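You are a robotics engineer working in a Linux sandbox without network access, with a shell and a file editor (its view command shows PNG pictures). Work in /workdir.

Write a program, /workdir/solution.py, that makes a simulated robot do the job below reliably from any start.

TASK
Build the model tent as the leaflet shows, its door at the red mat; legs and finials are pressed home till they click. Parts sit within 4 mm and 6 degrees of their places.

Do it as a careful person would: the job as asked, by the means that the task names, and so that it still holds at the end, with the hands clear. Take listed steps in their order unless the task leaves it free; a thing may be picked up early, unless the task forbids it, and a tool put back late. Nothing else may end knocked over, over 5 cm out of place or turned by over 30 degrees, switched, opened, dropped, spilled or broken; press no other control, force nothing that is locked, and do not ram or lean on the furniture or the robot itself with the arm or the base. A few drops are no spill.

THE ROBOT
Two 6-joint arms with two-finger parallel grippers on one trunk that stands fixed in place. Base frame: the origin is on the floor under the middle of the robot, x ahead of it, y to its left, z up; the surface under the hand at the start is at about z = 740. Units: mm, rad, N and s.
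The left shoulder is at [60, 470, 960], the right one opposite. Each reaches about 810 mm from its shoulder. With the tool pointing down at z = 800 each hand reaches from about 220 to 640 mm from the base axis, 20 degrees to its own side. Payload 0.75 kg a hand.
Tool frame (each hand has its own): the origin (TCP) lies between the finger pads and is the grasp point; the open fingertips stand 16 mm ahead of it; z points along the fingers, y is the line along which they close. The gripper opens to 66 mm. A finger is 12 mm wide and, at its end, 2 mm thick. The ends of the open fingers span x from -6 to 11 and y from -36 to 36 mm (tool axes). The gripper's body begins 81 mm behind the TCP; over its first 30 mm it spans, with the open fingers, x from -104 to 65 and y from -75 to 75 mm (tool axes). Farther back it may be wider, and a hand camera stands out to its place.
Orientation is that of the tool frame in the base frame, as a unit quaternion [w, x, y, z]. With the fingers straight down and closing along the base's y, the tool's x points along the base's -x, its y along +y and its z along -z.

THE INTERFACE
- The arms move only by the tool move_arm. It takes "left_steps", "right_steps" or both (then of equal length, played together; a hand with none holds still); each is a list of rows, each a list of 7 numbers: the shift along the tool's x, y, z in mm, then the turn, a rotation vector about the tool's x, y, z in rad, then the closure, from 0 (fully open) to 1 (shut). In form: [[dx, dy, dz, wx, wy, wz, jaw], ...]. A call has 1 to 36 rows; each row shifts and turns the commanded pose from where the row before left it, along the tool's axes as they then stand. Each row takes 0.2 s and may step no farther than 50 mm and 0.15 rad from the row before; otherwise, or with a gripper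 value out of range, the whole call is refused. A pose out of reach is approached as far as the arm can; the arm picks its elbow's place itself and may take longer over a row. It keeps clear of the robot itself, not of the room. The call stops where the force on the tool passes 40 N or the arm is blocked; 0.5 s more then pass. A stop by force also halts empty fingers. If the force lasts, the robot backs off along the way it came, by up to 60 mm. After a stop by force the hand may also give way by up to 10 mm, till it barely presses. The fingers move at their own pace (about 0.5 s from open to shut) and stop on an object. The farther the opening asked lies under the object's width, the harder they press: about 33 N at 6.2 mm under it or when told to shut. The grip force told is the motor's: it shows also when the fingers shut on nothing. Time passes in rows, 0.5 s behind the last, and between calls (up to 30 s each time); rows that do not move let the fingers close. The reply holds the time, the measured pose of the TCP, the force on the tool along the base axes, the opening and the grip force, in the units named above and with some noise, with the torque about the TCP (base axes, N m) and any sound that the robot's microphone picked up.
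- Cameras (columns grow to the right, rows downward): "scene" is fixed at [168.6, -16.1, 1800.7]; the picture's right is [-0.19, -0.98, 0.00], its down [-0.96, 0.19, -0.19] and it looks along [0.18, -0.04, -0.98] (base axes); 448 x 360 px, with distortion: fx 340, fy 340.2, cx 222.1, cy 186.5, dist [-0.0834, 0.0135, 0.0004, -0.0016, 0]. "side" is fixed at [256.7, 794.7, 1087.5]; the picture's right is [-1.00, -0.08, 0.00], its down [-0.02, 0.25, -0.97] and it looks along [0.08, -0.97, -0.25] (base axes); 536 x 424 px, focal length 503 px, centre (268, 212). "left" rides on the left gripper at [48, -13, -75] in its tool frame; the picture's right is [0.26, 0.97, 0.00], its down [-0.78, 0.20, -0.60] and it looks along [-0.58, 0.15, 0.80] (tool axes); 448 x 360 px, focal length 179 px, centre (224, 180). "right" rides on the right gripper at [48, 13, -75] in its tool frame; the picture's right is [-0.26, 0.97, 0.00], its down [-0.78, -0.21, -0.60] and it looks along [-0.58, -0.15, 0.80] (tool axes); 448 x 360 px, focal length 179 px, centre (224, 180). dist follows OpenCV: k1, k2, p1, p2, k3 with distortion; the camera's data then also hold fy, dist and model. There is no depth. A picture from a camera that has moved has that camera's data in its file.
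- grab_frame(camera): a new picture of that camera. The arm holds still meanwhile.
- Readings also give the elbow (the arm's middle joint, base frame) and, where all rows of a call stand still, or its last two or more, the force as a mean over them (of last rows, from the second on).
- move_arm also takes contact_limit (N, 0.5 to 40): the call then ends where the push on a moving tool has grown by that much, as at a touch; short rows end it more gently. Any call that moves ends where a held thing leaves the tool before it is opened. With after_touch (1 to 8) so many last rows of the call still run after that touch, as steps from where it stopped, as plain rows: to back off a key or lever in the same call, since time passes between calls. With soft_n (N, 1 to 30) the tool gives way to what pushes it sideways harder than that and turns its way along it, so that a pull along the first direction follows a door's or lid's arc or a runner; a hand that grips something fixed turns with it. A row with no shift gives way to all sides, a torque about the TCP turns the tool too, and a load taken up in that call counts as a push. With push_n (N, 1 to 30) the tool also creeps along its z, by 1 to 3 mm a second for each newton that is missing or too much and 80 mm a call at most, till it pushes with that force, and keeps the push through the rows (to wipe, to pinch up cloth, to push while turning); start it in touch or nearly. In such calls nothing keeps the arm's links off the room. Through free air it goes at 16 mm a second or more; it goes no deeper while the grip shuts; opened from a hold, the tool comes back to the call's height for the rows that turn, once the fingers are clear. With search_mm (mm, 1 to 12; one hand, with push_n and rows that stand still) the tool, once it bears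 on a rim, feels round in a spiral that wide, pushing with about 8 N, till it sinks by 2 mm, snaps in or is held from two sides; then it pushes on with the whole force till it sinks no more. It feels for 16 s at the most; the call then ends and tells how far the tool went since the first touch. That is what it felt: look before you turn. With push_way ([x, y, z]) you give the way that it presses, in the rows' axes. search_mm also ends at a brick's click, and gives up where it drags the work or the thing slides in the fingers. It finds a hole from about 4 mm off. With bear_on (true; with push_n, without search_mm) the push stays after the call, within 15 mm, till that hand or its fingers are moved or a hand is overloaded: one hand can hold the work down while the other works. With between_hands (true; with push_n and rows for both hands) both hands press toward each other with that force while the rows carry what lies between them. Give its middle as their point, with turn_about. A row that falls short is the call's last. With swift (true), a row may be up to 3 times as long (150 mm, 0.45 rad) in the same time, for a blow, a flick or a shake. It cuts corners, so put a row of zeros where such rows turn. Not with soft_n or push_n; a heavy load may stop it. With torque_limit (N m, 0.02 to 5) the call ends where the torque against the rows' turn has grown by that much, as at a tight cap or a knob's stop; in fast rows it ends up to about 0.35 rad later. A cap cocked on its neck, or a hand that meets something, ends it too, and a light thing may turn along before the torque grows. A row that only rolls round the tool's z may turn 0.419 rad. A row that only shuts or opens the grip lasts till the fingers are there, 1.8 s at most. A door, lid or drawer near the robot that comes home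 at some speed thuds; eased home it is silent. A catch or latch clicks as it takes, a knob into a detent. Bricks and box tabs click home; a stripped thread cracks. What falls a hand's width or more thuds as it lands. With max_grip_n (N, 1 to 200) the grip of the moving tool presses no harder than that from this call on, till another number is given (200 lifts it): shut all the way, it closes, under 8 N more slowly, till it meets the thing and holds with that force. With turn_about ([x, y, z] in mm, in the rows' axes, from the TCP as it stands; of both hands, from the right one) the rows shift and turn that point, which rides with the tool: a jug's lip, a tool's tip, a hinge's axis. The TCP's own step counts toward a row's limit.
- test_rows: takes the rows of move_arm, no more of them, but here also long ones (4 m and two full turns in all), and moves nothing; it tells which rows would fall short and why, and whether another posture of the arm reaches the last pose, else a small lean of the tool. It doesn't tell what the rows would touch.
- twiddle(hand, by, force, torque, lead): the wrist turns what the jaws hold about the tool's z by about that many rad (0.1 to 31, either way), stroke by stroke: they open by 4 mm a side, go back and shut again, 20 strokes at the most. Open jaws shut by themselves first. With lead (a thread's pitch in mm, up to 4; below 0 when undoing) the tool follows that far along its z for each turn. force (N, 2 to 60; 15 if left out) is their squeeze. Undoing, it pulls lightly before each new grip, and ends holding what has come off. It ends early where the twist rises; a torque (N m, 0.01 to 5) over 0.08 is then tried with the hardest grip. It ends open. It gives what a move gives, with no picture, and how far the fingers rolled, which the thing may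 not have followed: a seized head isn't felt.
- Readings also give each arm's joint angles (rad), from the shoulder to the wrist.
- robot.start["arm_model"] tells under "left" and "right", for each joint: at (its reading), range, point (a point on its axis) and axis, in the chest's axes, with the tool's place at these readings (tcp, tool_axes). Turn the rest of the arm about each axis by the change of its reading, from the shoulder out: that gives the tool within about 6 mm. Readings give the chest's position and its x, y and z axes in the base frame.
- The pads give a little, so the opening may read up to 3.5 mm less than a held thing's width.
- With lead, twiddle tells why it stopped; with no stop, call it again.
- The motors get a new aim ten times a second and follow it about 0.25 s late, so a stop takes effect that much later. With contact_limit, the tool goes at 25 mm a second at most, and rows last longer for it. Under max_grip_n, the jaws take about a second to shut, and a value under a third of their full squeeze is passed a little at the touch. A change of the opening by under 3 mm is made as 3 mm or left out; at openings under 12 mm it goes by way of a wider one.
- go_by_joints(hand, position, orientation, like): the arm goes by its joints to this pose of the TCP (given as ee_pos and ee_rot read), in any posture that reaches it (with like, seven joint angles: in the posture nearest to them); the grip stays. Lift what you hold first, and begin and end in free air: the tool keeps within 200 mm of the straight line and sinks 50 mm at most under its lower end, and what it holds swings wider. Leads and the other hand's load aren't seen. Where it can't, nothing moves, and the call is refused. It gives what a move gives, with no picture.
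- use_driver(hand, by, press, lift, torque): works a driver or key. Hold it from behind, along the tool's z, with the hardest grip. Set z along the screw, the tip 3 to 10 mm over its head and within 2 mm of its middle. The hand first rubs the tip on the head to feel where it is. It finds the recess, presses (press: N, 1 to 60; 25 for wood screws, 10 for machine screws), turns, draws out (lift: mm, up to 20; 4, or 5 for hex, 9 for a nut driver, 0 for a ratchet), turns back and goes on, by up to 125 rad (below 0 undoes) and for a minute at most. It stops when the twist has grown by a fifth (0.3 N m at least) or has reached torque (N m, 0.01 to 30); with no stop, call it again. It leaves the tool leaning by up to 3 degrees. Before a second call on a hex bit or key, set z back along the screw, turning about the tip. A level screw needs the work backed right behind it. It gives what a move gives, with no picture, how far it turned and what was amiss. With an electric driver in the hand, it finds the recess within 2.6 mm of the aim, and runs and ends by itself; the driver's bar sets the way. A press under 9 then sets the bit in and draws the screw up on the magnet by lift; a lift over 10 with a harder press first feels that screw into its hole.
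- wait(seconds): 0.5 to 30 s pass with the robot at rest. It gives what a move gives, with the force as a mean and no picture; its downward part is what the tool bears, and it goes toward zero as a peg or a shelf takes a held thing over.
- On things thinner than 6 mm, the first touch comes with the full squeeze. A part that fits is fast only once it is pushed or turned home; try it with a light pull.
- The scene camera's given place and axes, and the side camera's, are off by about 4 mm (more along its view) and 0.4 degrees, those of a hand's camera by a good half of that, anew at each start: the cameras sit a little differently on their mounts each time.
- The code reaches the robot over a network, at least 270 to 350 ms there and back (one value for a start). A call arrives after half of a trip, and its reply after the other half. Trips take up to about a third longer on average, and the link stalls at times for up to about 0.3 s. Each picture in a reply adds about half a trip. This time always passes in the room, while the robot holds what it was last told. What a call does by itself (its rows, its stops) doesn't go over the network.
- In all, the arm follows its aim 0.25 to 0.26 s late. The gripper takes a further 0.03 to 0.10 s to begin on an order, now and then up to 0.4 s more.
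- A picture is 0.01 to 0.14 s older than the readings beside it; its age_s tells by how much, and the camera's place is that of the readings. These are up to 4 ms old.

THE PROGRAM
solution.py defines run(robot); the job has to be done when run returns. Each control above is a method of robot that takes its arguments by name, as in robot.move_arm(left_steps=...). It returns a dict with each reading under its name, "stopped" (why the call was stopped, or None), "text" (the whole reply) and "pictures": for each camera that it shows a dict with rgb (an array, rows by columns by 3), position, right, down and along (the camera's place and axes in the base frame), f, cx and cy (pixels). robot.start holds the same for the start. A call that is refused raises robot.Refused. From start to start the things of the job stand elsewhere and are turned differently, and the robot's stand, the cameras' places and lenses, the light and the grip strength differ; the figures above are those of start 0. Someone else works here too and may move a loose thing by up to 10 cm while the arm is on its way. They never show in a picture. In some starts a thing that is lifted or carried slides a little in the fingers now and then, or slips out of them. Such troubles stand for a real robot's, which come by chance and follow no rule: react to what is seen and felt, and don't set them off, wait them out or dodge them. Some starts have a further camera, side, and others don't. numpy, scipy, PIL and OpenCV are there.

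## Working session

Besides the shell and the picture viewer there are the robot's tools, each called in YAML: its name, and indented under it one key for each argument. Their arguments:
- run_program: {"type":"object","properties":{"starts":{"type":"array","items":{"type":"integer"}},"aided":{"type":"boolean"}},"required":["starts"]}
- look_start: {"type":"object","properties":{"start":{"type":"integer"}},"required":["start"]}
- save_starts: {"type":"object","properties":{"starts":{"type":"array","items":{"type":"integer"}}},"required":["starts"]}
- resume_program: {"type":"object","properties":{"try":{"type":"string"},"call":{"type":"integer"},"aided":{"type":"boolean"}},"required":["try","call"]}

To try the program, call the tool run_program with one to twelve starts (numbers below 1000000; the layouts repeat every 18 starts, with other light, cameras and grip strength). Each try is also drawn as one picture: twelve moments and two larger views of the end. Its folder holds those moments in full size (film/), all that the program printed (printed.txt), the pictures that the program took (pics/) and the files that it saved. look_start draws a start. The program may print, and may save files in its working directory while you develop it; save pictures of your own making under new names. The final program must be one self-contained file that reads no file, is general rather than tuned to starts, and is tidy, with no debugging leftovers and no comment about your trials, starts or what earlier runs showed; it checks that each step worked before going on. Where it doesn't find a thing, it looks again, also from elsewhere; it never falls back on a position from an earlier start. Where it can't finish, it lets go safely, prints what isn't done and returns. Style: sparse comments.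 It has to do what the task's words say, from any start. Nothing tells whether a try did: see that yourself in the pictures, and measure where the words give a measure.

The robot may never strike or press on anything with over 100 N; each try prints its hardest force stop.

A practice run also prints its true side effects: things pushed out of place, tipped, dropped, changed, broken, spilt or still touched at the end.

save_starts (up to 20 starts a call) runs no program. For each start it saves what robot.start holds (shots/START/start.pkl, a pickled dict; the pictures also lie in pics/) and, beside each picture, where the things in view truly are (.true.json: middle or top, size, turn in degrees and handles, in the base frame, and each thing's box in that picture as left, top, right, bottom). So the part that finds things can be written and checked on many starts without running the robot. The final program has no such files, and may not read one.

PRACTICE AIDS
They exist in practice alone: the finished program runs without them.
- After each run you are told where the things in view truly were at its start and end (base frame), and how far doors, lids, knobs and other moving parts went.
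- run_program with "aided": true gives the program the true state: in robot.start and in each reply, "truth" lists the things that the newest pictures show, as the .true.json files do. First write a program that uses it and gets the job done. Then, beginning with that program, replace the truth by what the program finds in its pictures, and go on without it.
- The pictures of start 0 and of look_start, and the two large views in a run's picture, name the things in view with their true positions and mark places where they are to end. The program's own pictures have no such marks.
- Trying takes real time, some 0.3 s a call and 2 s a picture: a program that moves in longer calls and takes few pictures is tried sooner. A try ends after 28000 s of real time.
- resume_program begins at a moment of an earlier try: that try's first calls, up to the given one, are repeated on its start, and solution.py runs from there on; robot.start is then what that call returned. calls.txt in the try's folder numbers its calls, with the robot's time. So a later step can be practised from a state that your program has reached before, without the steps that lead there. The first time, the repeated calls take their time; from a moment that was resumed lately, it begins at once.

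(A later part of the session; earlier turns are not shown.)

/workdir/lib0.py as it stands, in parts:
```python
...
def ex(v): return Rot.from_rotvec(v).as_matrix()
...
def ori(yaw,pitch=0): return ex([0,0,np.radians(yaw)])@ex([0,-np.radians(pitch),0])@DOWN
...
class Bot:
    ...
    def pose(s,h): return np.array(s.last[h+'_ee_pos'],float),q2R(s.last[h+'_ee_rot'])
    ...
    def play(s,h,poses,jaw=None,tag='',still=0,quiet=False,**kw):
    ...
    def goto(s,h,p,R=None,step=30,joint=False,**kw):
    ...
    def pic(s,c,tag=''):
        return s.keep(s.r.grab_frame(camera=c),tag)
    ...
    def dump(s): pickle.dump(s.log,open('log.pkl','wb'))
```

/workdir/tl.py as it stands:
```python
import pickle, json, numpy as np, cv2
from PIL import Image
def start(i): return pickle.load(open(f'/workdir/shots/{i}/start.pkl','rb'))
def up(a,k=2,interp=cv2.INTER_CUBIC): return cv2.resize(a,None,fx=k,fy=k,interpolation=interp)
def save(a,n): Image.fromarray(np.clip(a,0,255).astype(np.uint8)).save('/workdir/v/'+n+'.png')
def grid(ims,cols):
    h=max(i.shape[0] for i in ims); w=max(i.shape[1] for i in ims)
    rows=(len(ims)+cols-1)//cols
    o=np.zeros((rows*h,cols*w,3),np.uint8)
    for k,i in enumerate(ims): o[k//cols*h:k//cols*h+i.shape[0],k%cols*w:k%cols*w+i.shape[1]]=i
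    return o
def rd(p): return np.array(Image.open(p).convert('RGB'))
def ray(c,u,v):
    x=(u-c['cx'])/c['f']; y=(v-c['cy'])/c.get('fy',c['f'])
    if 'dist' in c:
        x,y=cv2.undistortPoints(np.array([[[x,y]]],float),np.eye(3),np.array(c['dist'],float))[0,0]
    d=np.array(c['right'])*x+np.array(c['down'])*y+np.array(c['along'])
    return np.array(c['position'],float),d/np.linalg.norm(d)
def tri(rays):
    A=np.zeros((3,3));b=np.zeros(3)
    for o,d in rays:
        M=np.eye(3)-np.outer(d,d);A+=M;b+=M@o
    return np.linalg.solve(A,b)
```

run_program:
  starts: [0]
  aided: true

```text
start 0: the program ran to its end; ended at 67 s after 42 calls; force stops 0; side effects: none; picture: runs/007_start0/film.png
truly, at the start (base frame, mm): model base middle [456.0, -87.0, 757.0], turned -32.0 degrees; end wall middle [490.0, -346.0, 791.0], turned -87.0 degrees; end wall middle [528.0, -344.0, 791.0], turned -87.0 degrees; door wall middle [566.0, -342.0, 791.0], turned -87.0 degrees; window wall middle [604.0, -340.0, 791.0], turned -87.0 degrees; gable frame middle [261.0, 208.0, 788.0], turned -5.0 degrees; gable frame middle [312.0, 203.0, 788.0], turned -5.0 degrees; ridge pole middle [352.0, -387.0, 746.0], turned -76.0 degrees; striped roof middle [519.0, 206.0, 778.0], turned 97.0 degrees; tent leg middle [253.0, -76.0, 800.0], turned -84.0 degrees; tent leg middle [258.0, -118.0, 800.0], turned -84.0 degrees; tent leg middle [263.0, -159.0, 800.0], turned -84.0 degrees; tent leg middle [268.0, -201.0, 800.0], turned -84.0 degrees; finial middle [290.0, -328.0, 748.0], turned 42.0 degrees; finial middle [222.0, -361.0, 748.0], turned -132.0 degrees; gable holder middle [286.0, 206.0, 751.0], turned -95.0 degrees
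truly, at the end (base frame, mm): model base middle [449.0, -81.0, 757.0], turned -34.0 degrees; end wall middle [490.0, -346.0, 791.0], turned -87.0 degrees; end wall middle [528.0, -344.0, 791.0], turned -87.0 degrees; door wall middle [566.0, -342.0, 791.0], turned -87.0 degrees; window wall middle [604.0, -340.0, 791.0], turned -87.0 degrees; gable frame middle [261.0, 208.0, 788.0], turned -5.0 degrees; gable frame middle [312.0, 203.0, 788.0], turned -5.0 degrees; ridge pole middle [361.0, -481.0, 746.0], turned -76.0 degrees; striped roof middle [519.0, 206.0, 778.0], turned 97.0 degrees; tent leg middle [252.0, -73.0, 800.0], turned -85.0 degrees; tent leg middle [256.0, -114.0, 800.0], turned -85.0 degrees; tent leg middle [260.0, -156.0, 800.0], turned -85.0 degrees; tent leg middle [263.0, -203.0, 800.0], turned -85.0 degrees; finial middle [289.0, -326.0, 748.0], turned 118.0 degrees; finial middle [222.0, -361.0, 748.0], turned -132.0 degrees; leg holder middle [258.0, -135.0, 753.0], turned -85.0 degrees
 left t 3.1 to [ 250.  400. 1000.] err [ 2.2 -2.6  4.3] [-0.1  0.3 -0.1] F [4.2, -2.2, 1.7] op 65.9 []
 right t 4.8 to [ 400. -300.  950.] err [0.9 0.6 7.3] [ 0.   0.  -0.1] F [-0.2, 1.0, 2.5] op 65.9 []
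skip pole 14 25
skip finial 42 25
 right t 29.2 to [ 330. -300.  950.] err [-1.7 -0.2 -8.6] [-1.3  1.3  0.2] F [0.4, 0.1, -2.7] op 65.9 []
 right t 43.0 to [ 300. -220.  950.] err [-0.6 -2.9 -8.3] [-1.2  1.   0.1] F [0.2, -0.6, -3.7] op 65.9 []
 right t 44.7 to [ 400. -200.  950.] err [-2.2  0.5 -0.4] [-0.2  0.2  0.1] F [-3.9, -2.8, -1.3] op 65.9 []
 right t 66.8 to [ 400. -200.  950.] err [  0.7   1.8 -12. ] [-1.1  1.   0.1] F [4.2, 4.6, -0.4] op 65.9 []
```

```bash
cd /workdir; python3 - <<'E'
from tl import *
L=pickle.load(open('runs/007_start0/log.pkl','rb'))
for i,(t,r) in enumerate(L):
    if r['pictures']: print(i,t,r['right_ee_pos'],[(x['name'][:9],x['centre'],x['yaw']) for x in r['truth']['things'] if x['name'] in('ridge pole','model base')] if isinstance(r['truth'],dict) else [(x['name'][:9],x['centre'],x['yaw']) for x in r['truth'] if x['name'] in('ridge pole','model base')])
ims=[p['rgb'][::-1,::-1] for t,r in L if t in('pole','finial','leg') for p in r['pictures'].values()]
save(grid(ims,4),'a')
ims=[p['rgb'][::-1,::-1] for t,r in L if t in('base',) for p in r['pictures'].values()]
save(grid(ims,4),'b')
E
```

```text
3 pole [370.8, -395.5, 813.6] [('model bas', [456.0, -87.0, 757.0], -32.0), ('ridge pol', [352.0, -387.0, 746.0], -76.0)]
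5 pole [362.8, -371.0, 811.0] [('model bas', [456.0, -87.0, 757.0], -32.0), ('ridge pol', [361.0, -481.0, 746.0], -76.0)]
7 pole [365.8, -401.4, 808.3] [('model bas', [456.0, -87.0, 757.0], -32.0), ('ridge pol', [361.0, -481.0, 746.0], -76.0)]
9 finial [310.1, -327.1, 781.2] [('model bas', [456.0, -87.0, 757.0], -32.0), ('ridge pol', [361.0, -481.0, 746.0], -76.0)]
11 finial [284.7, -306.8, 781.6] [('model bas', [456.0, -87.0, 757.0], -32.0), ('ridge pol', [361.0, -481.0, 746.0], -76.0)]
13 finial [286.5, -345.5, 782.9] [('model bas', [456.0, -87.0, 757.0], -32.0), ('ridge pol', [361.0, -481.0, 746.0], -76.0)]
16 leg [283.9, -213.7, 897.0] [('model bas', [456.0, -87.0, 757.0], -32.0), ('ridge pol', [361.0, -481.0, 746.0], -76.0)]
18 leg [247.8, -219.6, 865.3] [('model bas', [456.0, -87.0, 757.0], -32.0), ('ridge pol', [361.0, -481.0, 746.0], -76.0)]
20 leg [269.7, -221.3, 866.4] [('model bas', [456.0, -87.0, 757.0], -32.0), ('ridge pol', [361.0, -481.0, 746.0], -76.0)]
22 leg [279.5, -203.5, 875.8] [('model bas', [456.0, -87.0, 757.0], -32.0), ('ridge pol', [361.0, -481.0, 746.0], -76.0)]
26 base [443.1, -133.1, 918.5] [('model bas', [456.0, -87.0, 757.0], -32.0), ('ridge pol', [361.0, -481.0, 746.0], -76.0)]
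28 base [442.3, -130.7, 856.2] [('model bas', [456.0, -87.0, 757.0], -32.0), ('ridge pol', [361.0, -481.0, 746.0], -76.0)]
30 base [465.8, -99.5, 818.9] [('model bas', [456.0, -87.0, 757.0], -32.0), ('ridge pol', [361.0, -481.0, 746.0], -76.0)]
32 base [513.5, -184.4, 814.2] [('model bas', [456.0, -87.0, 757.0], -32.0), ('ridge pol', [361.0, -481.0, 746.0], -76.0)]
34 base [505.4, -194.0, 786.7] [('model bas', [456.0, -87.0, 757.0], -32.0), ('ridge pol', [361.0, -481.0, 746.0], -76.0)]
36 base [366.1, -85.3, 820.8] [('model bas', [449.0, -81.0, 757.0], -34.0), ('ridge pol', [361.0, -481.0, 746.0], -76.0)]
38 base [430.9, -147.3, 795.2] [('model bas', [449.0, -81.0, 757.0], -34.0), ('ridge pol', [361.0, -481.0, 746.0], -76.0)]
40 base [428.8, -159.4, 821.9] [('model bas', [449.0, -81.0, 757.0], -34.0), ('ridge pol', [361.0, -481.0, 746.0], -76.0)]
```

View /workdir/v/a.png

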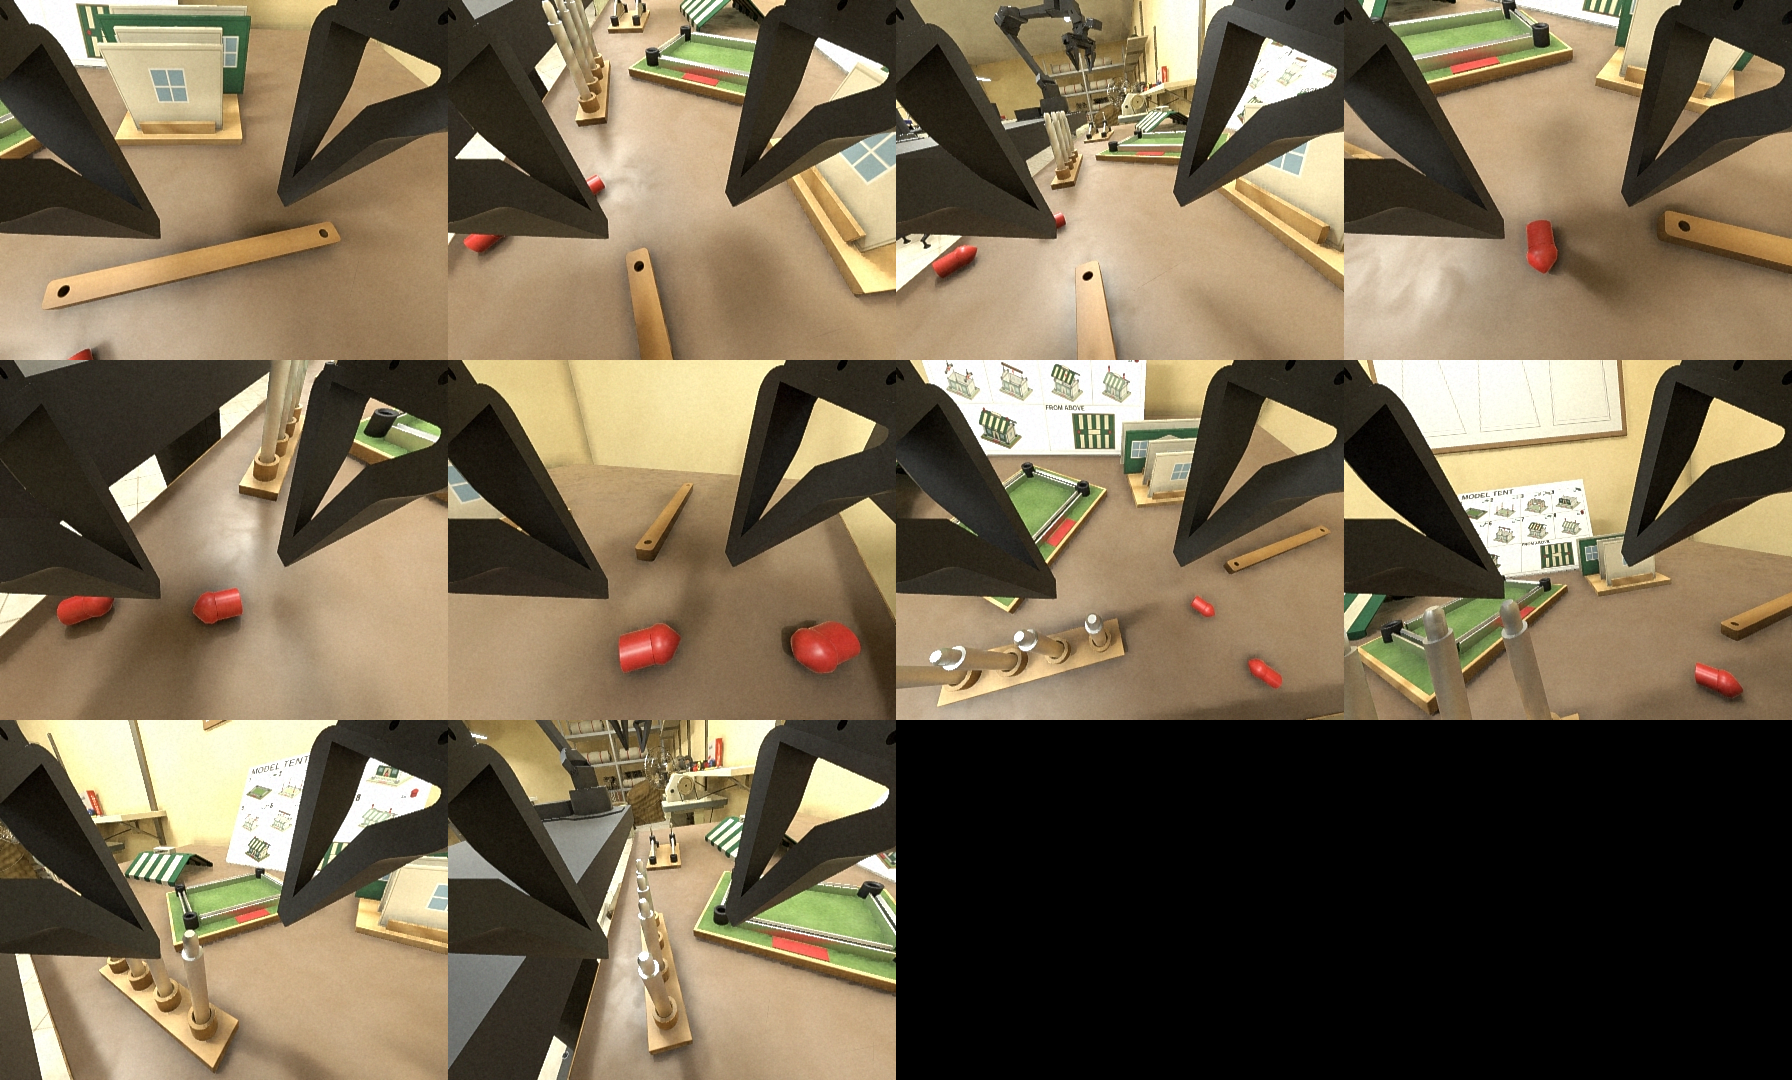

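View /workdir/v/b.png

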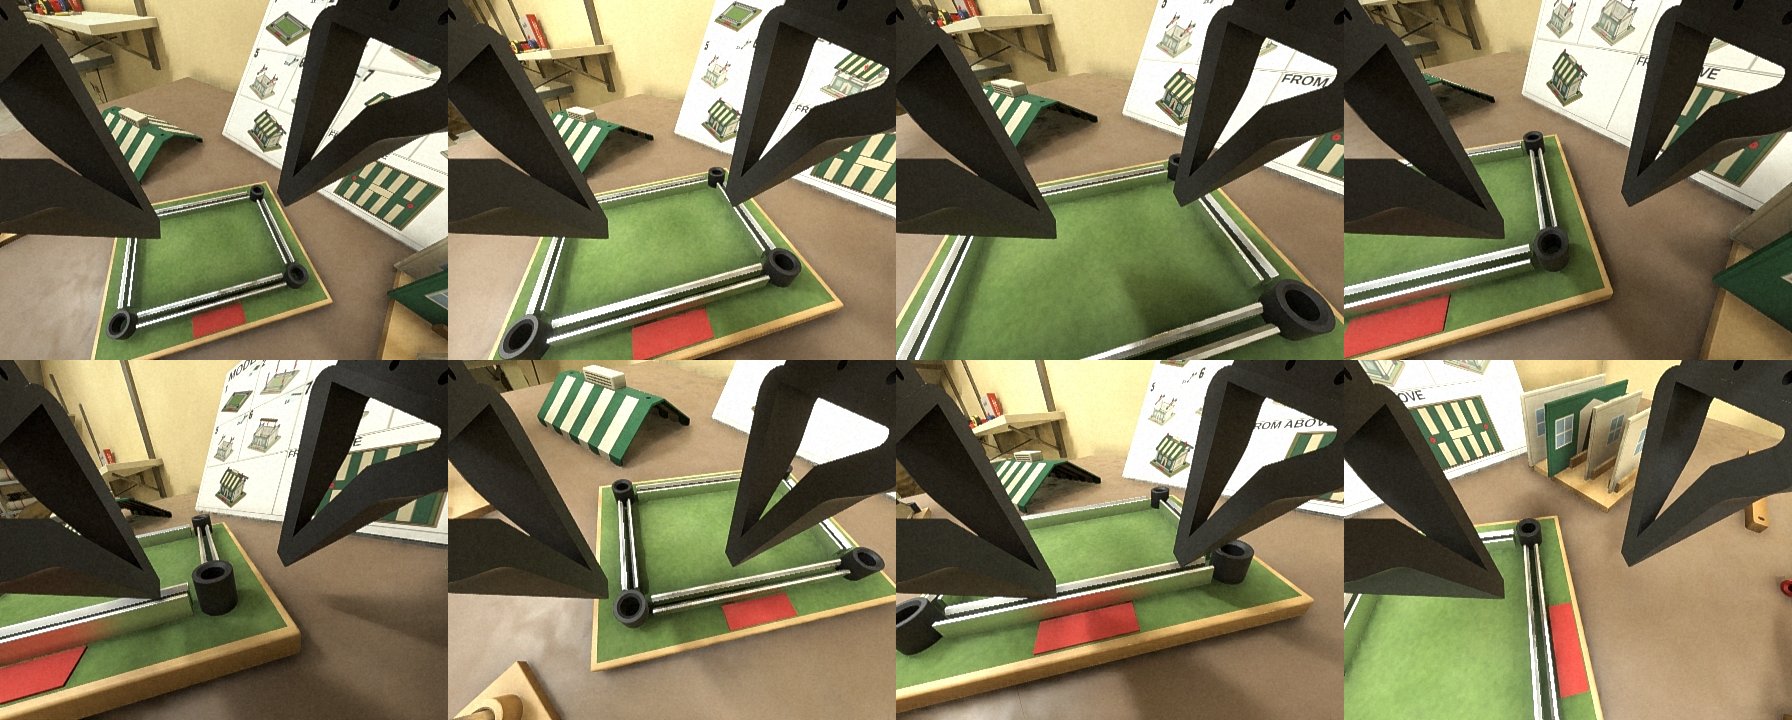

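```bash
cd /workdir; python3 - <<'E'
from tl import *
L=pickle.load(open('runs/007_start0/log.pkl','rb'))
M=pickle.load(open('runs/006_start0/log.pkl','rb'))
def im(L,i): return list(L[i][1]['pictures'].values())[0]['rgb'][::-1,::-1]
def cr(a,x,y,w=110,k=4): return up(a[max(0,y-w//2):y+w//2,max(0,x-w//2):x+w//2],k)
g=[i for i,(t,r) in enumerate(M) if t=='gable' and r['pictures']]
wl=[i for i,(t,r) in enumerate(M) if t=='wall' and r['pictures']]
save(grid([cr(im(L,13),200,287),cr(im(L,18),130,280),cr(im(L,34),210,225),cr(im(L,32),195,240),
 cr(im(M,g[1]),228,258),cr(im(M,g[1]),160,265),cr(im(M,g[2]),190,305),cr(im(M,g[4]),185,305),
 cr(im(L,20),195,290),cr(im(L,3),80,285),cr(im(L,30),380,305),cr(im(M,wl[4]),230,305)],4),'a')
E
```

```text
(no output)
```

View /workdir/v/a.png

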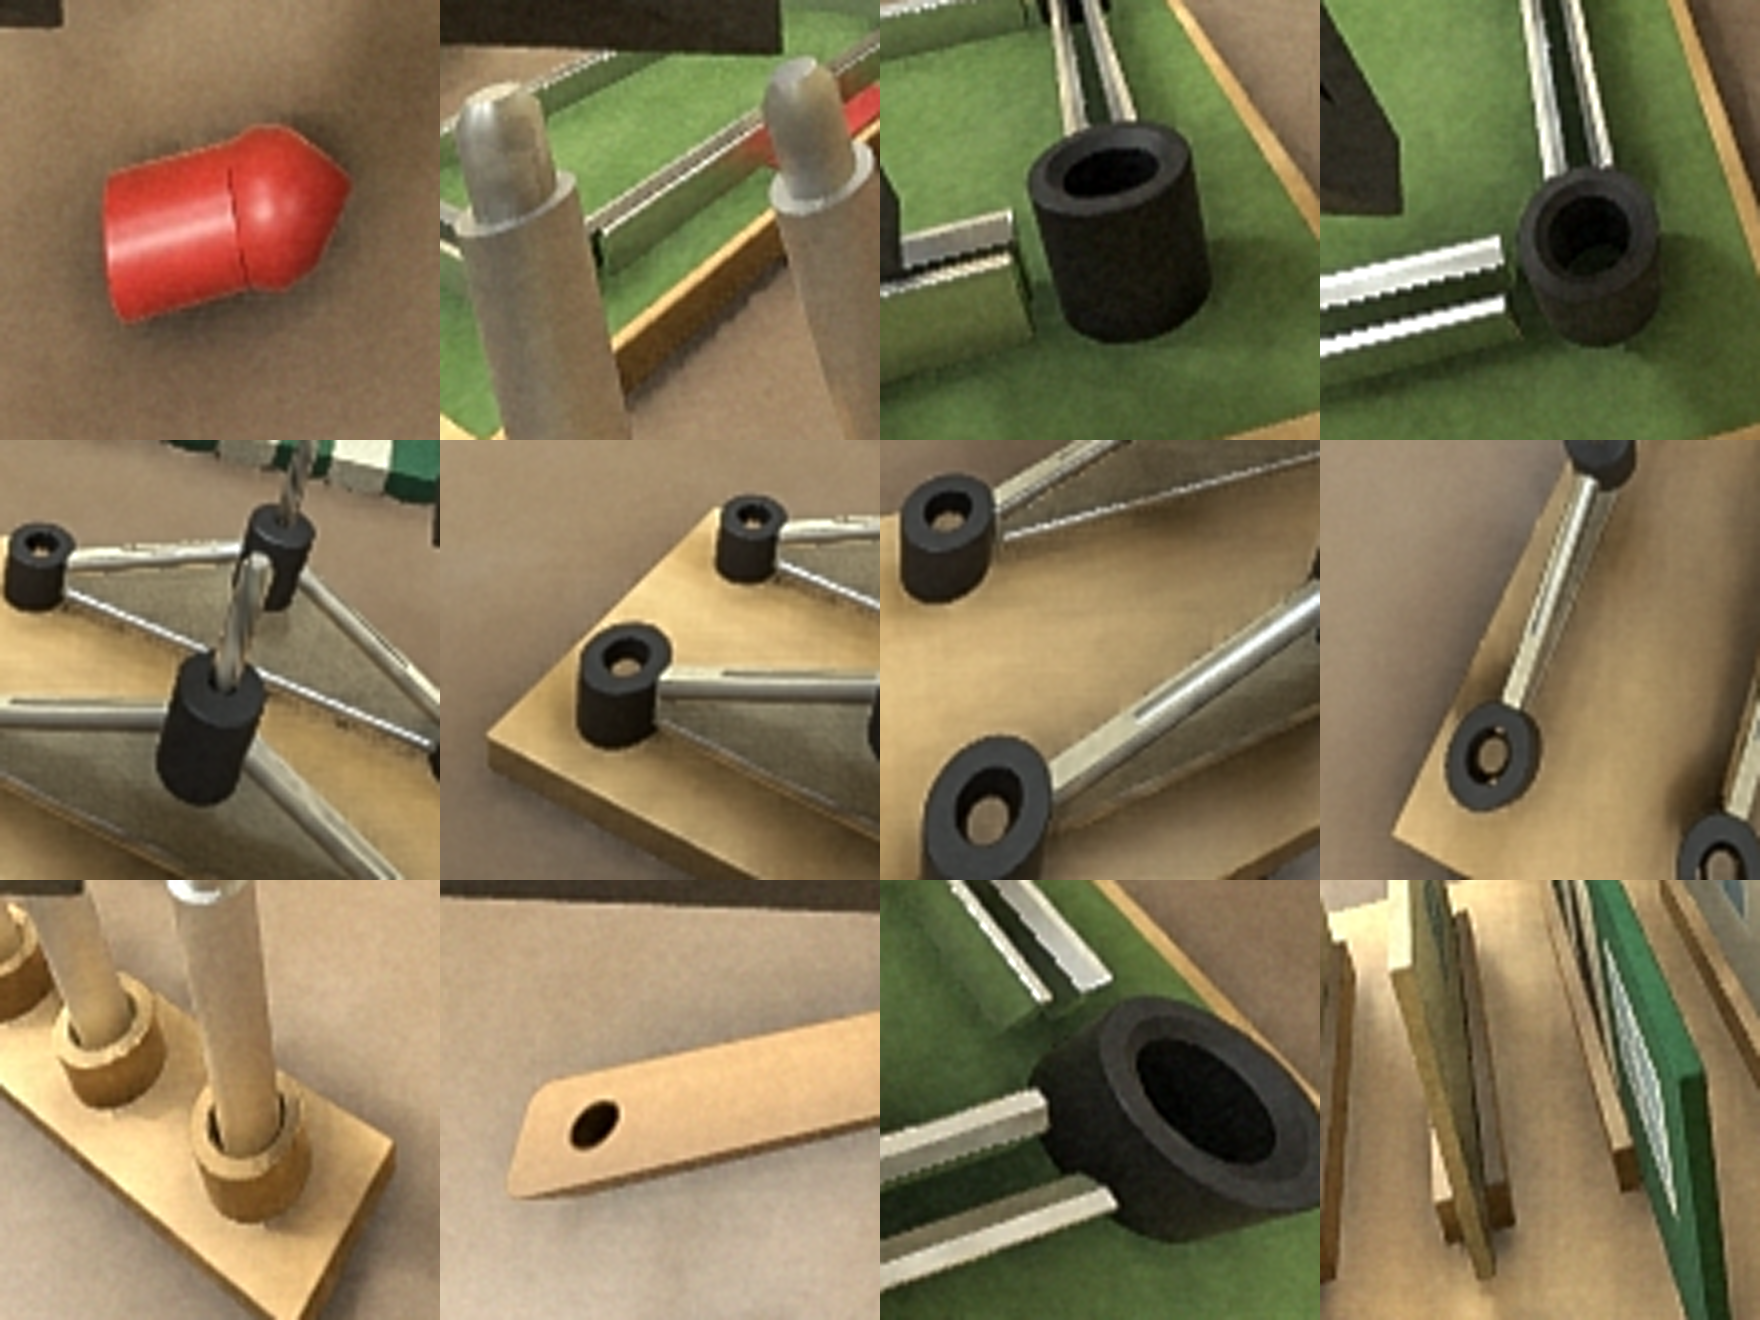

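```bash
cd /workdir; cat > solution.py <<'E'
import sys; sys.path.insert(0,'/workdir')
from lib0 import *
def run(robot):
    b=Bot(robot)
    b.goto('left',[450,400,1100],ori(0,50),joint=True)
    b.goto('right',[450,-400,1100],ori(0,50),joint=True)
    b.pic('scene','scene'); b.pic('side','side')
    for j in (0,.33,.66,.85,1):
        for h in ('left','right'):
            b.play(h,[],jaw=j,still=4,tag='jaw'); b.pic(h,'jaw')
    h='right'
    b.goto(h,[424,-138,900],ori(-32,0),joint=True,jaw=.3)
    b.pic(h,'base');
    b.goto(h,[424,-138,810],ori(-32,0))
    b.pic(h,'base'); b.pic('side','side')
    b.goto(h,[424,-138,745],ori(-32,0),step=5,contact_limit=10)
    b.pic(h,'base'); b.pic('side','side')
    p=b.pose(h)[0]
    b.goto(h,p+[0,0,3],jaw=1,still=3)
    b.pic(h,'base')
    b.goto(h,p+[-20,40,3],step=8)
    b.goto(h,p+[-10,90,3],ori(-50),step=8)
    b.goto(h,p+[10,110,3],ori(-80),step=5)
    b.pic(h,'base')
    b.goto(h,b.pose(h)[0],b.pose(h)[1])
    b.play(h,[],jaw=.3,still=3)
    b.goto(h,b.pose(h)[0]+[-30,-30,150])
    b.pic('scene','scene')
    b.dump()
E
```

```text
(no output)
```

run_program:
  starts: [0]
  aided: true

```text
start 0: the program ran to its end; ended at 57 s after 42 calls; force stops 0; side effects: none; picture: runs/008_start0/film.png
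truly, at the start (base frame, mm): model base middle [456.0, -87.0, 757.0], turned -32.0 degrees; end wall middle [490.0, -346.0, 791.0], turned -87.0 degrees; end wall middle [528.0, -344.0, 791.0], turned -87.0 degrees; door wall middle [566.0, -342.0, 791.0], turned -87.0 degrees; window wall middle [604.0, -340.0, 791.0], turned -87.0 degrees; gable frame middle [261.0, 208.0, 788.0], turned -5.0 degrees; gable frame middle [312.0, 203.0, 788.0], turned -5.0 degrees; ridge pole middle [352.0, -387.0, 746.0], turned -76.0 degrees; striped roof middle [519.0, 206.0, 778.0], turned 97.0 degrees; tent leg middle [253.0, -76.0, 800.0], turned -84.0 degrees; tent leg middle [258.0, -118.0, 800.0], turned -84.0 degrees; tent leg middle [263.0, -159.0, 800.0], turned -84.0 degrees; tent leg middle [268.0, -201.0, 800.0], turned -84.0 degrees; finial middle [290.0, -328.0, 748.0], turned 42.0 degrees; finial middle [222.0, -361.0, 748.0], turned -132.0 degrees; gable holder middle [286.0, 206.0, 751.0], turned -95.0 degrees
truly, at the end (base frame, mm): model base middle [456.0, -31.0, 757.0], turned -32.0 degrees; end wall middle [490.0, -346.0, 791.0], turned -87.0 degrees; end wall middle [528.0, -344.0, 791.0], turned -87.0 degrees; door wall middle [566.0, -342.0, 791.0], turned -87.0 degrees; window wall middle [604.0, -340.0, 791.0], turned -87.0 degrees; gable frame middle [261.0, 208.0, 788.0], turned -5.0 degrees; gable frame middle [312.0, 203.0, 788.0], turned -5.0 degrees; ridge pole middle [352.0, -387.0, 746.0], turned -76.0 degrees; striped roof middle [519.0, 206.0, 778.0], turned 97.0 degrees; tent leg middle [253.0, -76.0, 800.0], turned -84.0 degrees; tent leg middle [258.0, -118.0, 800.0], turned -84.0 degrees; tent leg middle [263.0, -159.0, 800.0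], turned -84.0 degrees; tent leg middle [268.0, -201.0, 800.0], turned -84.0 degrees; finial middle [290.0, -328.0, 748.0], turned 42.0 degrees; finial middle [222.0, -361.0, 748.0], turned -132.0 degrees; leg holder middle [260.0, -138.0, 753.0], turned -84.0 degrees
 left t 3.7 to [ 450.  400. 1100.] err [ 2.1 -3.2 -1. ] [-0.4  1.5  0.1] F [4.7, -2.2, 2.6] op 65.9 []
 right t 6.0 to [ 450. -400. 1100.] err [ 2.4  3.1 -6.4] [-0.3  1.8  0.1] F [4.0, 2.1, 2.1] op 65.9 []
jaw left t 8.7 to [ 450.  400. 1100.] err [ 1.7 -1.3 -1.9] [-0.4  1.5 -0. ] F [3.4, -1.1, 1.3] op 65.9 []
jaw right t 10.8 to [ 450. -400. 1100.] err [ 2.3  2.7 -6.3] [-0.3  1.6  0.1] F [4.1, 1.7, 1.1] op 65.9 []
jaw left t 13.2 to [ 450.  400. 1100.] err [ 1.8 -0.2 -1.2] [0.2 1.1 0.2] F [3.6, 0.4, 1.9] op 44.1 []
jaw right t 15.6 to [ 450. -400. 1100.] err [ 2.9  2.1 -5.5] [-0.2  1.2  0.1] F [4.4, 2.0, 2.0] op 44.1 []
jaw left t 17.9 to [ 450.  400. 1100.] err [ 0.8 -1.7 -2.2] [-0.1  1.4 -0.3] F [2.9, -0.8, -0.2] op 22.1 []
jaw right t 20.4 to [ 450. -400. 1100.] err [ 2.4  1.8 -5.6] [-0.2  1.2  0.1] F [2.8, 1.3, 0.1] op 22.1 []
jaw left t 22.7 to [ 450.  400. 1100.] err [ 1.  -1.5 -1.5] [-0.1  1.2 -0.4] F [2.3, -0.8, 0.4] op 10.1 []
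jaw right t 25.1 to [ 450. -400. 1100.] err [ 2.2  1.3 -5.1] [-0.4  1.2 -0. ] F [3.5, 0.7, -0.2] op 10.1 []
jaw left t 27.4 to [ 450.  400. 1100.] err [ 0.9 -0.3 -1.3] [-0.   1.1  0.1] F [1.9, -0.2, -0.2] op 0.0 []
jaw right t 29.9 to [ 450. -400. 1100.] err [ 1.6  1.6 -5. ] [-0.1  1.3 -0. ] F [1.8, 1.1, 0.5] op 0.0 []
 right t 34.1 to [ 424. -138.  900.] err [-1.9 -2.3  2. ] [-0.4 -0.   0.1] F [-4.9, -4.7, -0.6] op 45.8 []
 right t 36.0 to [ 424. -138.  810.] err [2.1 0.6 3.7] [-0.2 -0.2 -0.2] F [0.9, 1.0, 2.3] op 45.8 []
 right t 40.3 to [ 424. -138.  745.] err [ 1.9 -0.3 27.1] [-0.1 -0.2 -0.2] F [-0.8, -0.1, 5.1] op 45.1 ["stopped in row 12 (right hand): the force on the tool changed by as much as was asked; the commanded pose now lies on the row's line, as far along as the tool got"]
 right t 43.2 to [ 425.9 -138.3  775.1] err [-3.3 -3.5 11.8] [-1.4  1.1 -0. ] F [-0.9, 0.8, -3.4] op 0.0 []
 right t 45.8 to [405.9 -98.3 775.1] err [ 2.7 -2.  31.5] [ 0.1 -0.5 -0. ] F [-4.0, -5.1, 1.5] op 0.0 []
 right t 48.1 to [415.9 -48.3 775.1] err [ 3.2 -0.8 32.8] [ 0.4 -0.7  0.1] F [-5.6, -7.1, 1.2] op 0.0 []
 right t 50.2 to [435.9 -28.3 775.1] err [ 2.   1.  32.4] [ 0.2 -0.8  0.6] F [-6.8, -8.3, -0.2] op 0.0 []
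 right t 52.2 to [437.9 -27.3 807.5] err [-0.6 -3.  12.9] [-1.3  0.8 -0. ] F [6.5, 9.1, -1.7] op 0.0 []
 right t 53.9 to [437.9 -27.3 807.5] err [-0.4 -4.2 11.6] [-1.3  0.9 -0. ] F [-1.2, -1.1, -2.5] op 46.6 []
 right t 55.9 to [407.5 -61.5 969.1] err [ 3.2 -0.3  8.7] [-1.5  1.1 -0.2] F [1.1, -0.1, -2.8] op 46.6 []
```

```bash
cd /workdir; python3 - <<'E'
from tl import *
L=pickle.load(open('runs/008_start0/log.pkl','rb'))
for i,(t,r) in enumerate(L):
    if i>22: print(i,t,list(r['pictures']),r['right_ee_pos'],[(x['centre'],x['yaw']) for x in r['truth'] if x['name'] in('model base',)])
ims=[p['rgb'][::-1,::-1] for t,r in L if t in('base',) for p in r['pictures'].values()][:3]+[L[2][1]['pictures']['scene']['rgb']]
J=[p['rgb'][::-1,::-1] for t,r in L if t in('jaw',) for p in r['pictures'].values()]
save(grid(ims+[J[1],J[5],J[7],J[9]],4),'a')
E
```

```text
23 jaw ['right'] [451.6, -398.4, 1095.0] [([456.0, -87.0, 757.0], -32.0)]
24  [] [422.1, -140.3, 902.0] [([456.0, -87.0, 757.0], -32.0)]
25 base ['right'] [422.1, -140.3, 902.0] [([456.0, -87.0, 757.0], -32.0)]
26  [] [426.1, -137.4, 813.7] [([456.0, -83.0, 758.0], -32.0)]
27 base ['right'] [426.1, -137.4, 813.7] [([457.0, -46.0, 758.0], -32.0)]
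28 side ['side'] [426.1, -137.4, 813.7] [([456.0, -31.0, 757.0], -32.0)]
29  [] [425.9, -138.3, 772.1] [([456.0, -31.0, 757.0], -32.0)]
30 base ['right'] [425.9, -138.3, 772.1] [([456.0, -31.0, 757.0], -32.0)]
31 side ['side'] [425.9, -138.3, 772.1] [([456.0, -31.0, 757.0], -32.0)]
32  [] [422.6, -141.8, 786.9] [([456.0, -31.0, 757.0], -32.0)]
33 base ['right'] [422.6, -141.8, 786.9] [([456.0, -31.0, 757.0], -32.0)]
34  [] [408.6, -100.3, 806.6] [([456.0, -31.0, 757.0], -32.0)]
35  [] [419.1, -49.1, 807.9] [([456.0, -31.0, 757.0], -32.0)]
36  [] [437.9, -27.3, 807.5] [([456.0, -31.0, 757.0], -32.0)]
37 base ['right'] [437.9, -27.3, 807.5] [([456.0, -31.0, 757.0], -32.0)]
38  [] [437.3, -30.3, 820.4] [([456.0, -31.0, 757.0], -32.0)]
39  [] [437.5, -31.5, 819.1] [([456.0, -31.0, 757.0], -32.0)]
40  [] [410.7, -61.8, 977.8] [([456.0, -31.0, 757.0], -32.0)]
41 scene ['scene'] [410.7, -61.8, 977.8] [([456.0, -31.0, 757.0], -32.0)]
```

View /workdir/v/a.png

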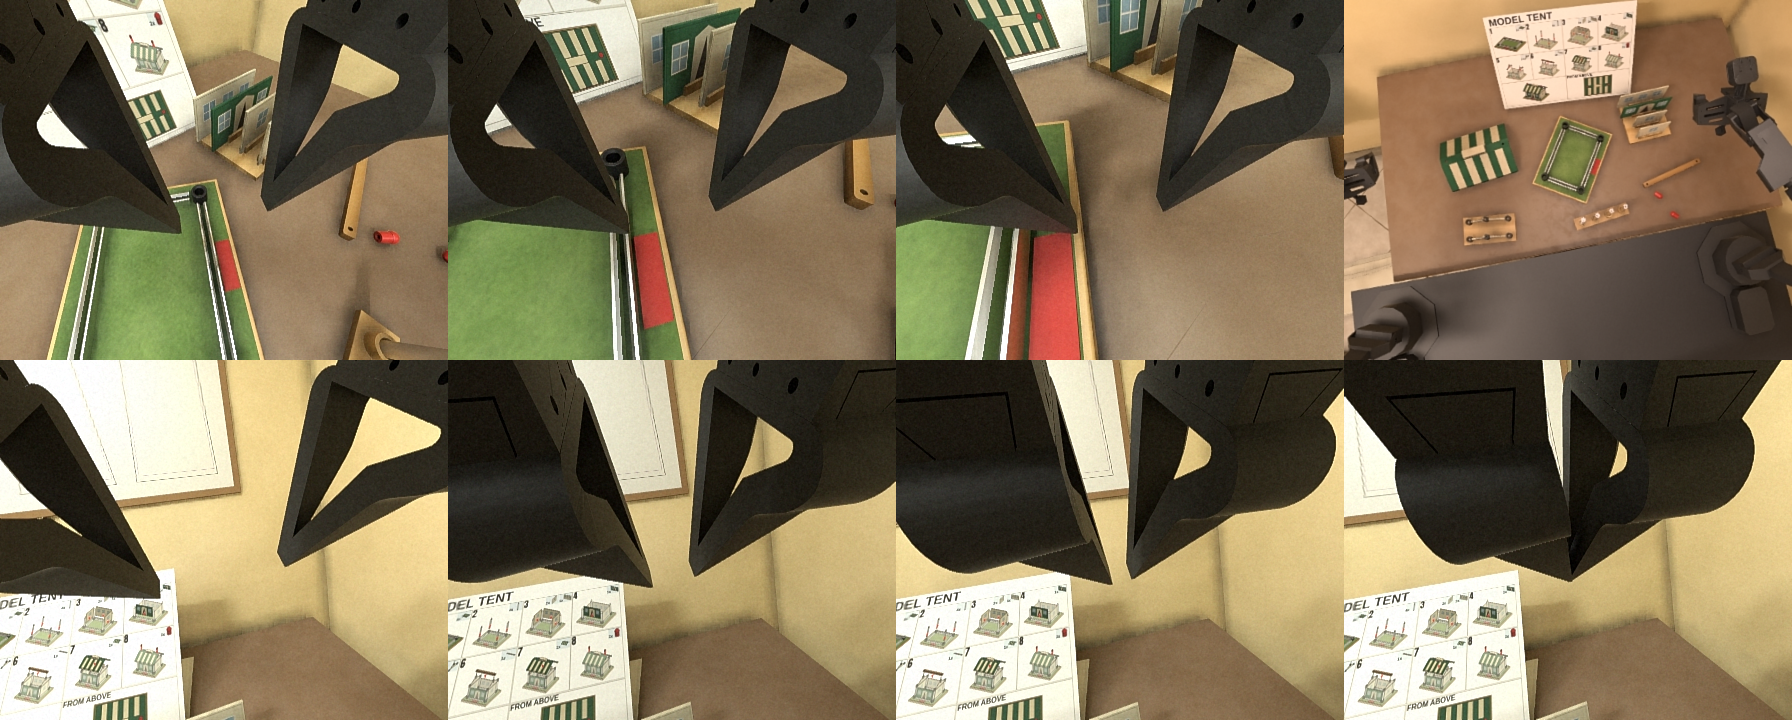

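```bash
cd /workdir; cat > solution.py <<'E'
import sys; sys.path.insert(0,'/workdir')
from lib0 import *
def run(robot):
    b=Bot(robot)
    b.goto('left',[450,400,1100],ori(0,50),joint=True)
    h='right'
    def rail():
        b.pic(h,'base')
        t=[x for x in b.last['truth'] if x['name']=='model base'][0]; print(t)
        a=np.radians(t['yaw']); return np.array(t['centre'])+ex([0,0,a])@[0,-60,0],t['yaw']
    for z in (900,810,810,810):
        p,yaw=rail(); p[2]=z
        b.goto(h,p,ori(yaw,0),joint=True,jaw=.3,still=3)
    p[2]=767
    b.goto(h,p,step=10,still=2)
    b.pic(h,'base')
    b.goto(h,p,jaw=1,still=3)
    rail()
    for d,a in [((-20,30,0),0),((-10,60,0),-10),((10,80,0),-25),((30,100,0),-50)]:
        b.goto(h,p+d,ori(yaw+a),step=6)
        print(rail()[0]-b.pose(h)[0])
    b.goto(h,b.pose(h)[0],b.pose(h)[1])
    b.play(h,[],jaw=.3,still=3)
    b.goto(h,b.pose(h)[0]+[-30,-30,150])
    b.pic('scene','scene')
    b.dump()
E
```

```text
(no output)
```

run_program:
  starts: [0]
  aided: true

```text
start 0: the program ran to its end; ended at 36 s after 25 calls; force stops 0; side effects: none; picture: runs/009_start0/film.png
truly, at the start (base frame, mm): model base middle [456.0, -87.0, 757.0], turned -32.0 degrees; end wall middle [490.0, -346.0, 791.0], turned -87.0 degrees; end wall middle [528.0, -344.0, 791.0], turned -87.0 degrees; door wall middle [566.0, -342.0, 791.0], turned -87.0 degrees; window wall middle [604.0, -340.0, 791.0], turned -87.0 degrees; gable frame middle [261.0, 208.0, 788.0], turned -5.0 degrees; gable frame middle [312.0, 203.0, 788.0], turned -5.0 degrees; ridge pole middle [352.0, -387.0, 746.0], turned -76.0 degrees; striped roof middle [519.0, 206.0, 778.0], turned 97.0 degrees; tent leg middle [253.0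, -76.0, 800.0], turned -84.0 degrees; tent leg middle [258.0, -118.0, 800.0], turned -84.0 degrees; tent leg middle [263.0, -159.0, 800.0], turned -84.0 degrees; tent leg middle [268.0, -201.0, 800.0], turned -84.0 degrees; finial middle [290.0, -328.0, 748.0], turned 42.0 degrees; finial middle [222.0, -361.0, 748.0], turned -132.0 degrees; gable holder middle [286.0, 206.0, 751.0], turned -95.0 degrees
truly, at the end (base frame, mm): model base middle [504.0, -13.0, 757.0], turned -65.0 degrees; end wall middle [490.0, -346.0, 791.0], turned -87.0 degrees; end wall middle [528.0, -344.0, 791.0], turned -87.0 degrees; door wall middle [566.0, -342.0, 791.0], turned -87.0 degrees; window wall middle [604.0, -340.0, 791.0], turned -87.0 degrees; gable frame middle [261.0, 208.0, 788.0], turned -5.0 degrees; gable frame middle [312.0, 203.0, 788.0], turned -5.0 degrees; ridge pole middle [352.0, -387.0, 746.0], turned -76.0 degrees; striped roof middle [571.0, 246.0, 778.0], turned 118.0 degrees; tent leg middle [253.0, -76.0, 800.0], turned -84.0 degrees; tent leg middle [258.0, -118.0, 800.0], turned -84.0 degrees; tent leg middle [263.0, -159.0, 800.0], turned -84.0 degrees; tent leg middle [268.0, -201.0, 800.0], turned -84.0 degrees; finial middle [290.0, -328.0, 748.0], turned 42.0 degrees; finial middle [222.0, -361.0, 748.0], turned -132.0 degrees; leg holder middle [260.0, -138.0, 753.0], turned -84.0 degrees
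ame': 'model base', 'centre': [456.0, -87.0, 757.0], 'size': [240.0, 180.0, 35.0], 'yaw': -32.0, 'tilt': 0, 'foot_top_z': [740.0, 775.0]}
 right t 10.3 to [ 424.2 -137.9  810. ] err [ 0.2 -0.1  5.9] [ 0.  -0.3  0.2] F [0.1, 0.8, 1.6] op 46.0 []
{'name': 'model base', 'centre': [456.0, -87.0, 757.0], 'size': [240.0, 180.0, 35.0], 'yaw': -32.0, 'tilt': 0, 'foot_top_z': [740.0, 775.0]}
 right t 12.5 to [ 424.2 -137.9  810. ] err [ 0.1 -0.6  5. ] [-0.1 -0.2  0.2] F [0.7, 0.5, 1.3] op 46.0 []
{'name': 'model base', 'centre': [456.0, -87.0, 757.0], 'size': [240.0, 180.0, 35.0], 'yaw': -32.0, 'tilt': 0, 'foot_top_z': [740.0, 775.0]}
 right t 14.7 to [ 424.2 -137.9  810. ] err [-0.3 -1.1  4.5] [-0.2 -0.2  0.2] F [-0.7, -0.3, 2.2] op 46.0 []
 right t 16.9 to [ 424.2 -137.9  767. ] err [ 0.4 -0.3  4.8] [ 0.  -0.4  0.2] F [0.3, 0.5, 6.5] op 46.0 []
 right t 19.4 to [ 424.2 -137.9  767. ] err [ 0.5 -0.2  5.5] [ 0.1 -0.1 -0.4] F [-2.1, -1.8, 8.1] op 11.3 []
{'name': 'model base', 'centre': [454.0, -90.0, 757.0], 'size': [240.0, 180.0, 35.0], 'yaw': -31.0, 'tilt': 0, 'foot_top_z': [740.0, 775.0]}
 right t 22.2 to [ 404.2 -107.9  767. ] err [ 10.  -10.7   5.3] [-0.2 -0.4 -1.4] F [0.1, -9.6, 6.3] op 11.5 []
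{'name': 'model base', 'centre': [445.0, -72.0, 757.0], 'size': [240.0, 180.0, 35.0], 'yaw': -33.0, 'tilt': 0, 'foot_top_z': [740.0, 775.0]}
[ -1.88  -3.72 -15.3 ]
 right t 24.8 to [414.2 -77.9 767. ] err [ 2.7 -6.2  5.4] [-0.7 -0.1  0.2] F [-6.0, -10.4, 6.5] op 11.5 []
{'name': 'model base', 'centre': [454.0, -41.0, 757.0], 'size': [240.0, 180.0, 35.0], 'yaw': -40.0, 'tilt': 0, 'foot_top_z': [740.0, 775.0]}
[ -1.47  -2.86 -15.4 ]
 right t 27.1 to [434.2 -57.9 767. ] err [-2.3 -1.5  5.3] [-0.5  0.   2.4] F [-10.0, -8.9, 7.1] op 11.8 []
{'name': 'model base', 'centre': [478.0, -24.0, 757.0], 'size': [240.0, 180.0, 35.0], 'yaw': -51.0, 'tilt': 0, 'foot_top_z': [740.0, 775.0]}
[ -0.53  -2.36 -15.3 ]
 right t 29.7 to [454.2 -37.9 767. ] err [-3.9  1.8  5.6] [-0.4  0.1  2.7] F [-8.8, -6.2, 3.4] op 14.1 []
{'name': 'model base', 'centre': [505.0, -13.0, 757.0], 'size': [240.0, 180.0, 35.0], 'yaw': -65.0, 'tilt': 0, 'foot_top_z': [740.0, 775.0]}
[  0.32  -2.26 -15.6 ]
 right t 31.3 to [450.3 -36.1 772.6] err [0.2 0.4 0. ] [-0.1 -0.1  0.9] F [5.9, 8.3, 7.7] op 13.9 []
 right t 32.9 to [450.3 -36.1 772.6] err [ 1.7 -1.2 -0.2] [-0.2 -0.3  0. ] F [5.0, 3.9, 4.3] op 45.4 []
 right t 35.1 to [422.  -67.3 922.4] err [  1.3  -0.6 -21.9] [-1.7  1.2 -0.2] F [6.4, 7.5, -0.1] op 45.8 []
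```

```bash
cd /workdir; cat > fing.py <<'E'
from tl import *; from lib0 import q2R
from scipy.optimize import least_squares
np.set_printoptions(precision=2,suppress=True,linewidth=200)
L=pickle.load(open('runs/008_start0/log.pkl','rb'))
V=[]
for t,r in L:
    if t=='jaw' and r['pictures']:
        h,p=list(r['pictures'].items())[0]
        R=q2R(r[h+'_ee_rot']); 
        C=R.T@np.array([p['right'],p['down'],p['along']]).T; o=R.T@(p['position']-np.array(r[h+'_ee_pos']))
        V.append((h,r[h+'_opening'],p['rgb'],C,o,p['f']))
        if __name__=='__main__': print(h,r[h+'_opening'],o,C.T.round(4).tolist())
if __name__=='__main__':
    save(grid([up(V[i][2],2) for i in (1,3,5,4)],2),'a')
E
python3 fing.py
```

```text
left 65.9 [ 48.06 -13.14 -75.36] [[0.2571, 0.9663, -0.0024], [-0.7749, 0.2046, -0.5981], [-0.5775, 0.1557, 0.8014]]
right 65.9 [ 46.8   12.2  -75.29] [[-0.255, 0.967, -0.0001], [-0.7757, -0.2047, -0.5969], [-0.5772, -0.1521, 0.8023]]
left 44.1 [ 47.98 -12.95 -75.5 ] [[0.256, 0.9667, -0.0018], [-0.7756, 0.2043, -0.5973], [-0.577, 0.1543, 0.802]]
right 44.1 [ 47.09  12.25 -75.19] [[-0.2539, 0.9672, -0.0011], [-0.7755, -0.2042, -0.5974], [-0.578, -0.1508, 0.8019]]
left 22.1 [ 48.05 -13.2  -75.4 ] [[0.2569, 0.9665, -0.0008], [-0.7747, 0.2054, -0.5982], [-0.578, 0.1543, 0.8014]]
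right 22.1 [ 47.03  12.25 -75.11] [[-0.2542, 0.9671, -0.0007], [-0.7755, -0.2042, -0.5974], [-0.5779, -0.1513, 0.8019]]
left 10.1 [ 48.06 -12.94 -75.31] [[0.2564, 0.9665, -0.001], [-0.7742, 0.2048, -0.5988], [-0.5787, 0.1542, 0.8009]]
right 10.1 [ 47.42  12.15 -75.33] [[-0.2545, 0.967, -0.0018], [-0.7755, -0.2052, -0.5972], [-0.5778, -0.1507, 0.8021]]
left 0.0 [ 47.93 -13.15 -75.52] [[0.2564, 0.9666, -0.0021], [-0.7751, 0.2043, -0.598], [-0.5775, 0.1548, 0.8015]]
right 0.0 [ 47.24  12.3  -75.26] [[-0.2552, 0.9669, -0.0022], [-0.7746, -0.2058, -0.5981], [-0.5788, -0.151, 0.8014]]
```

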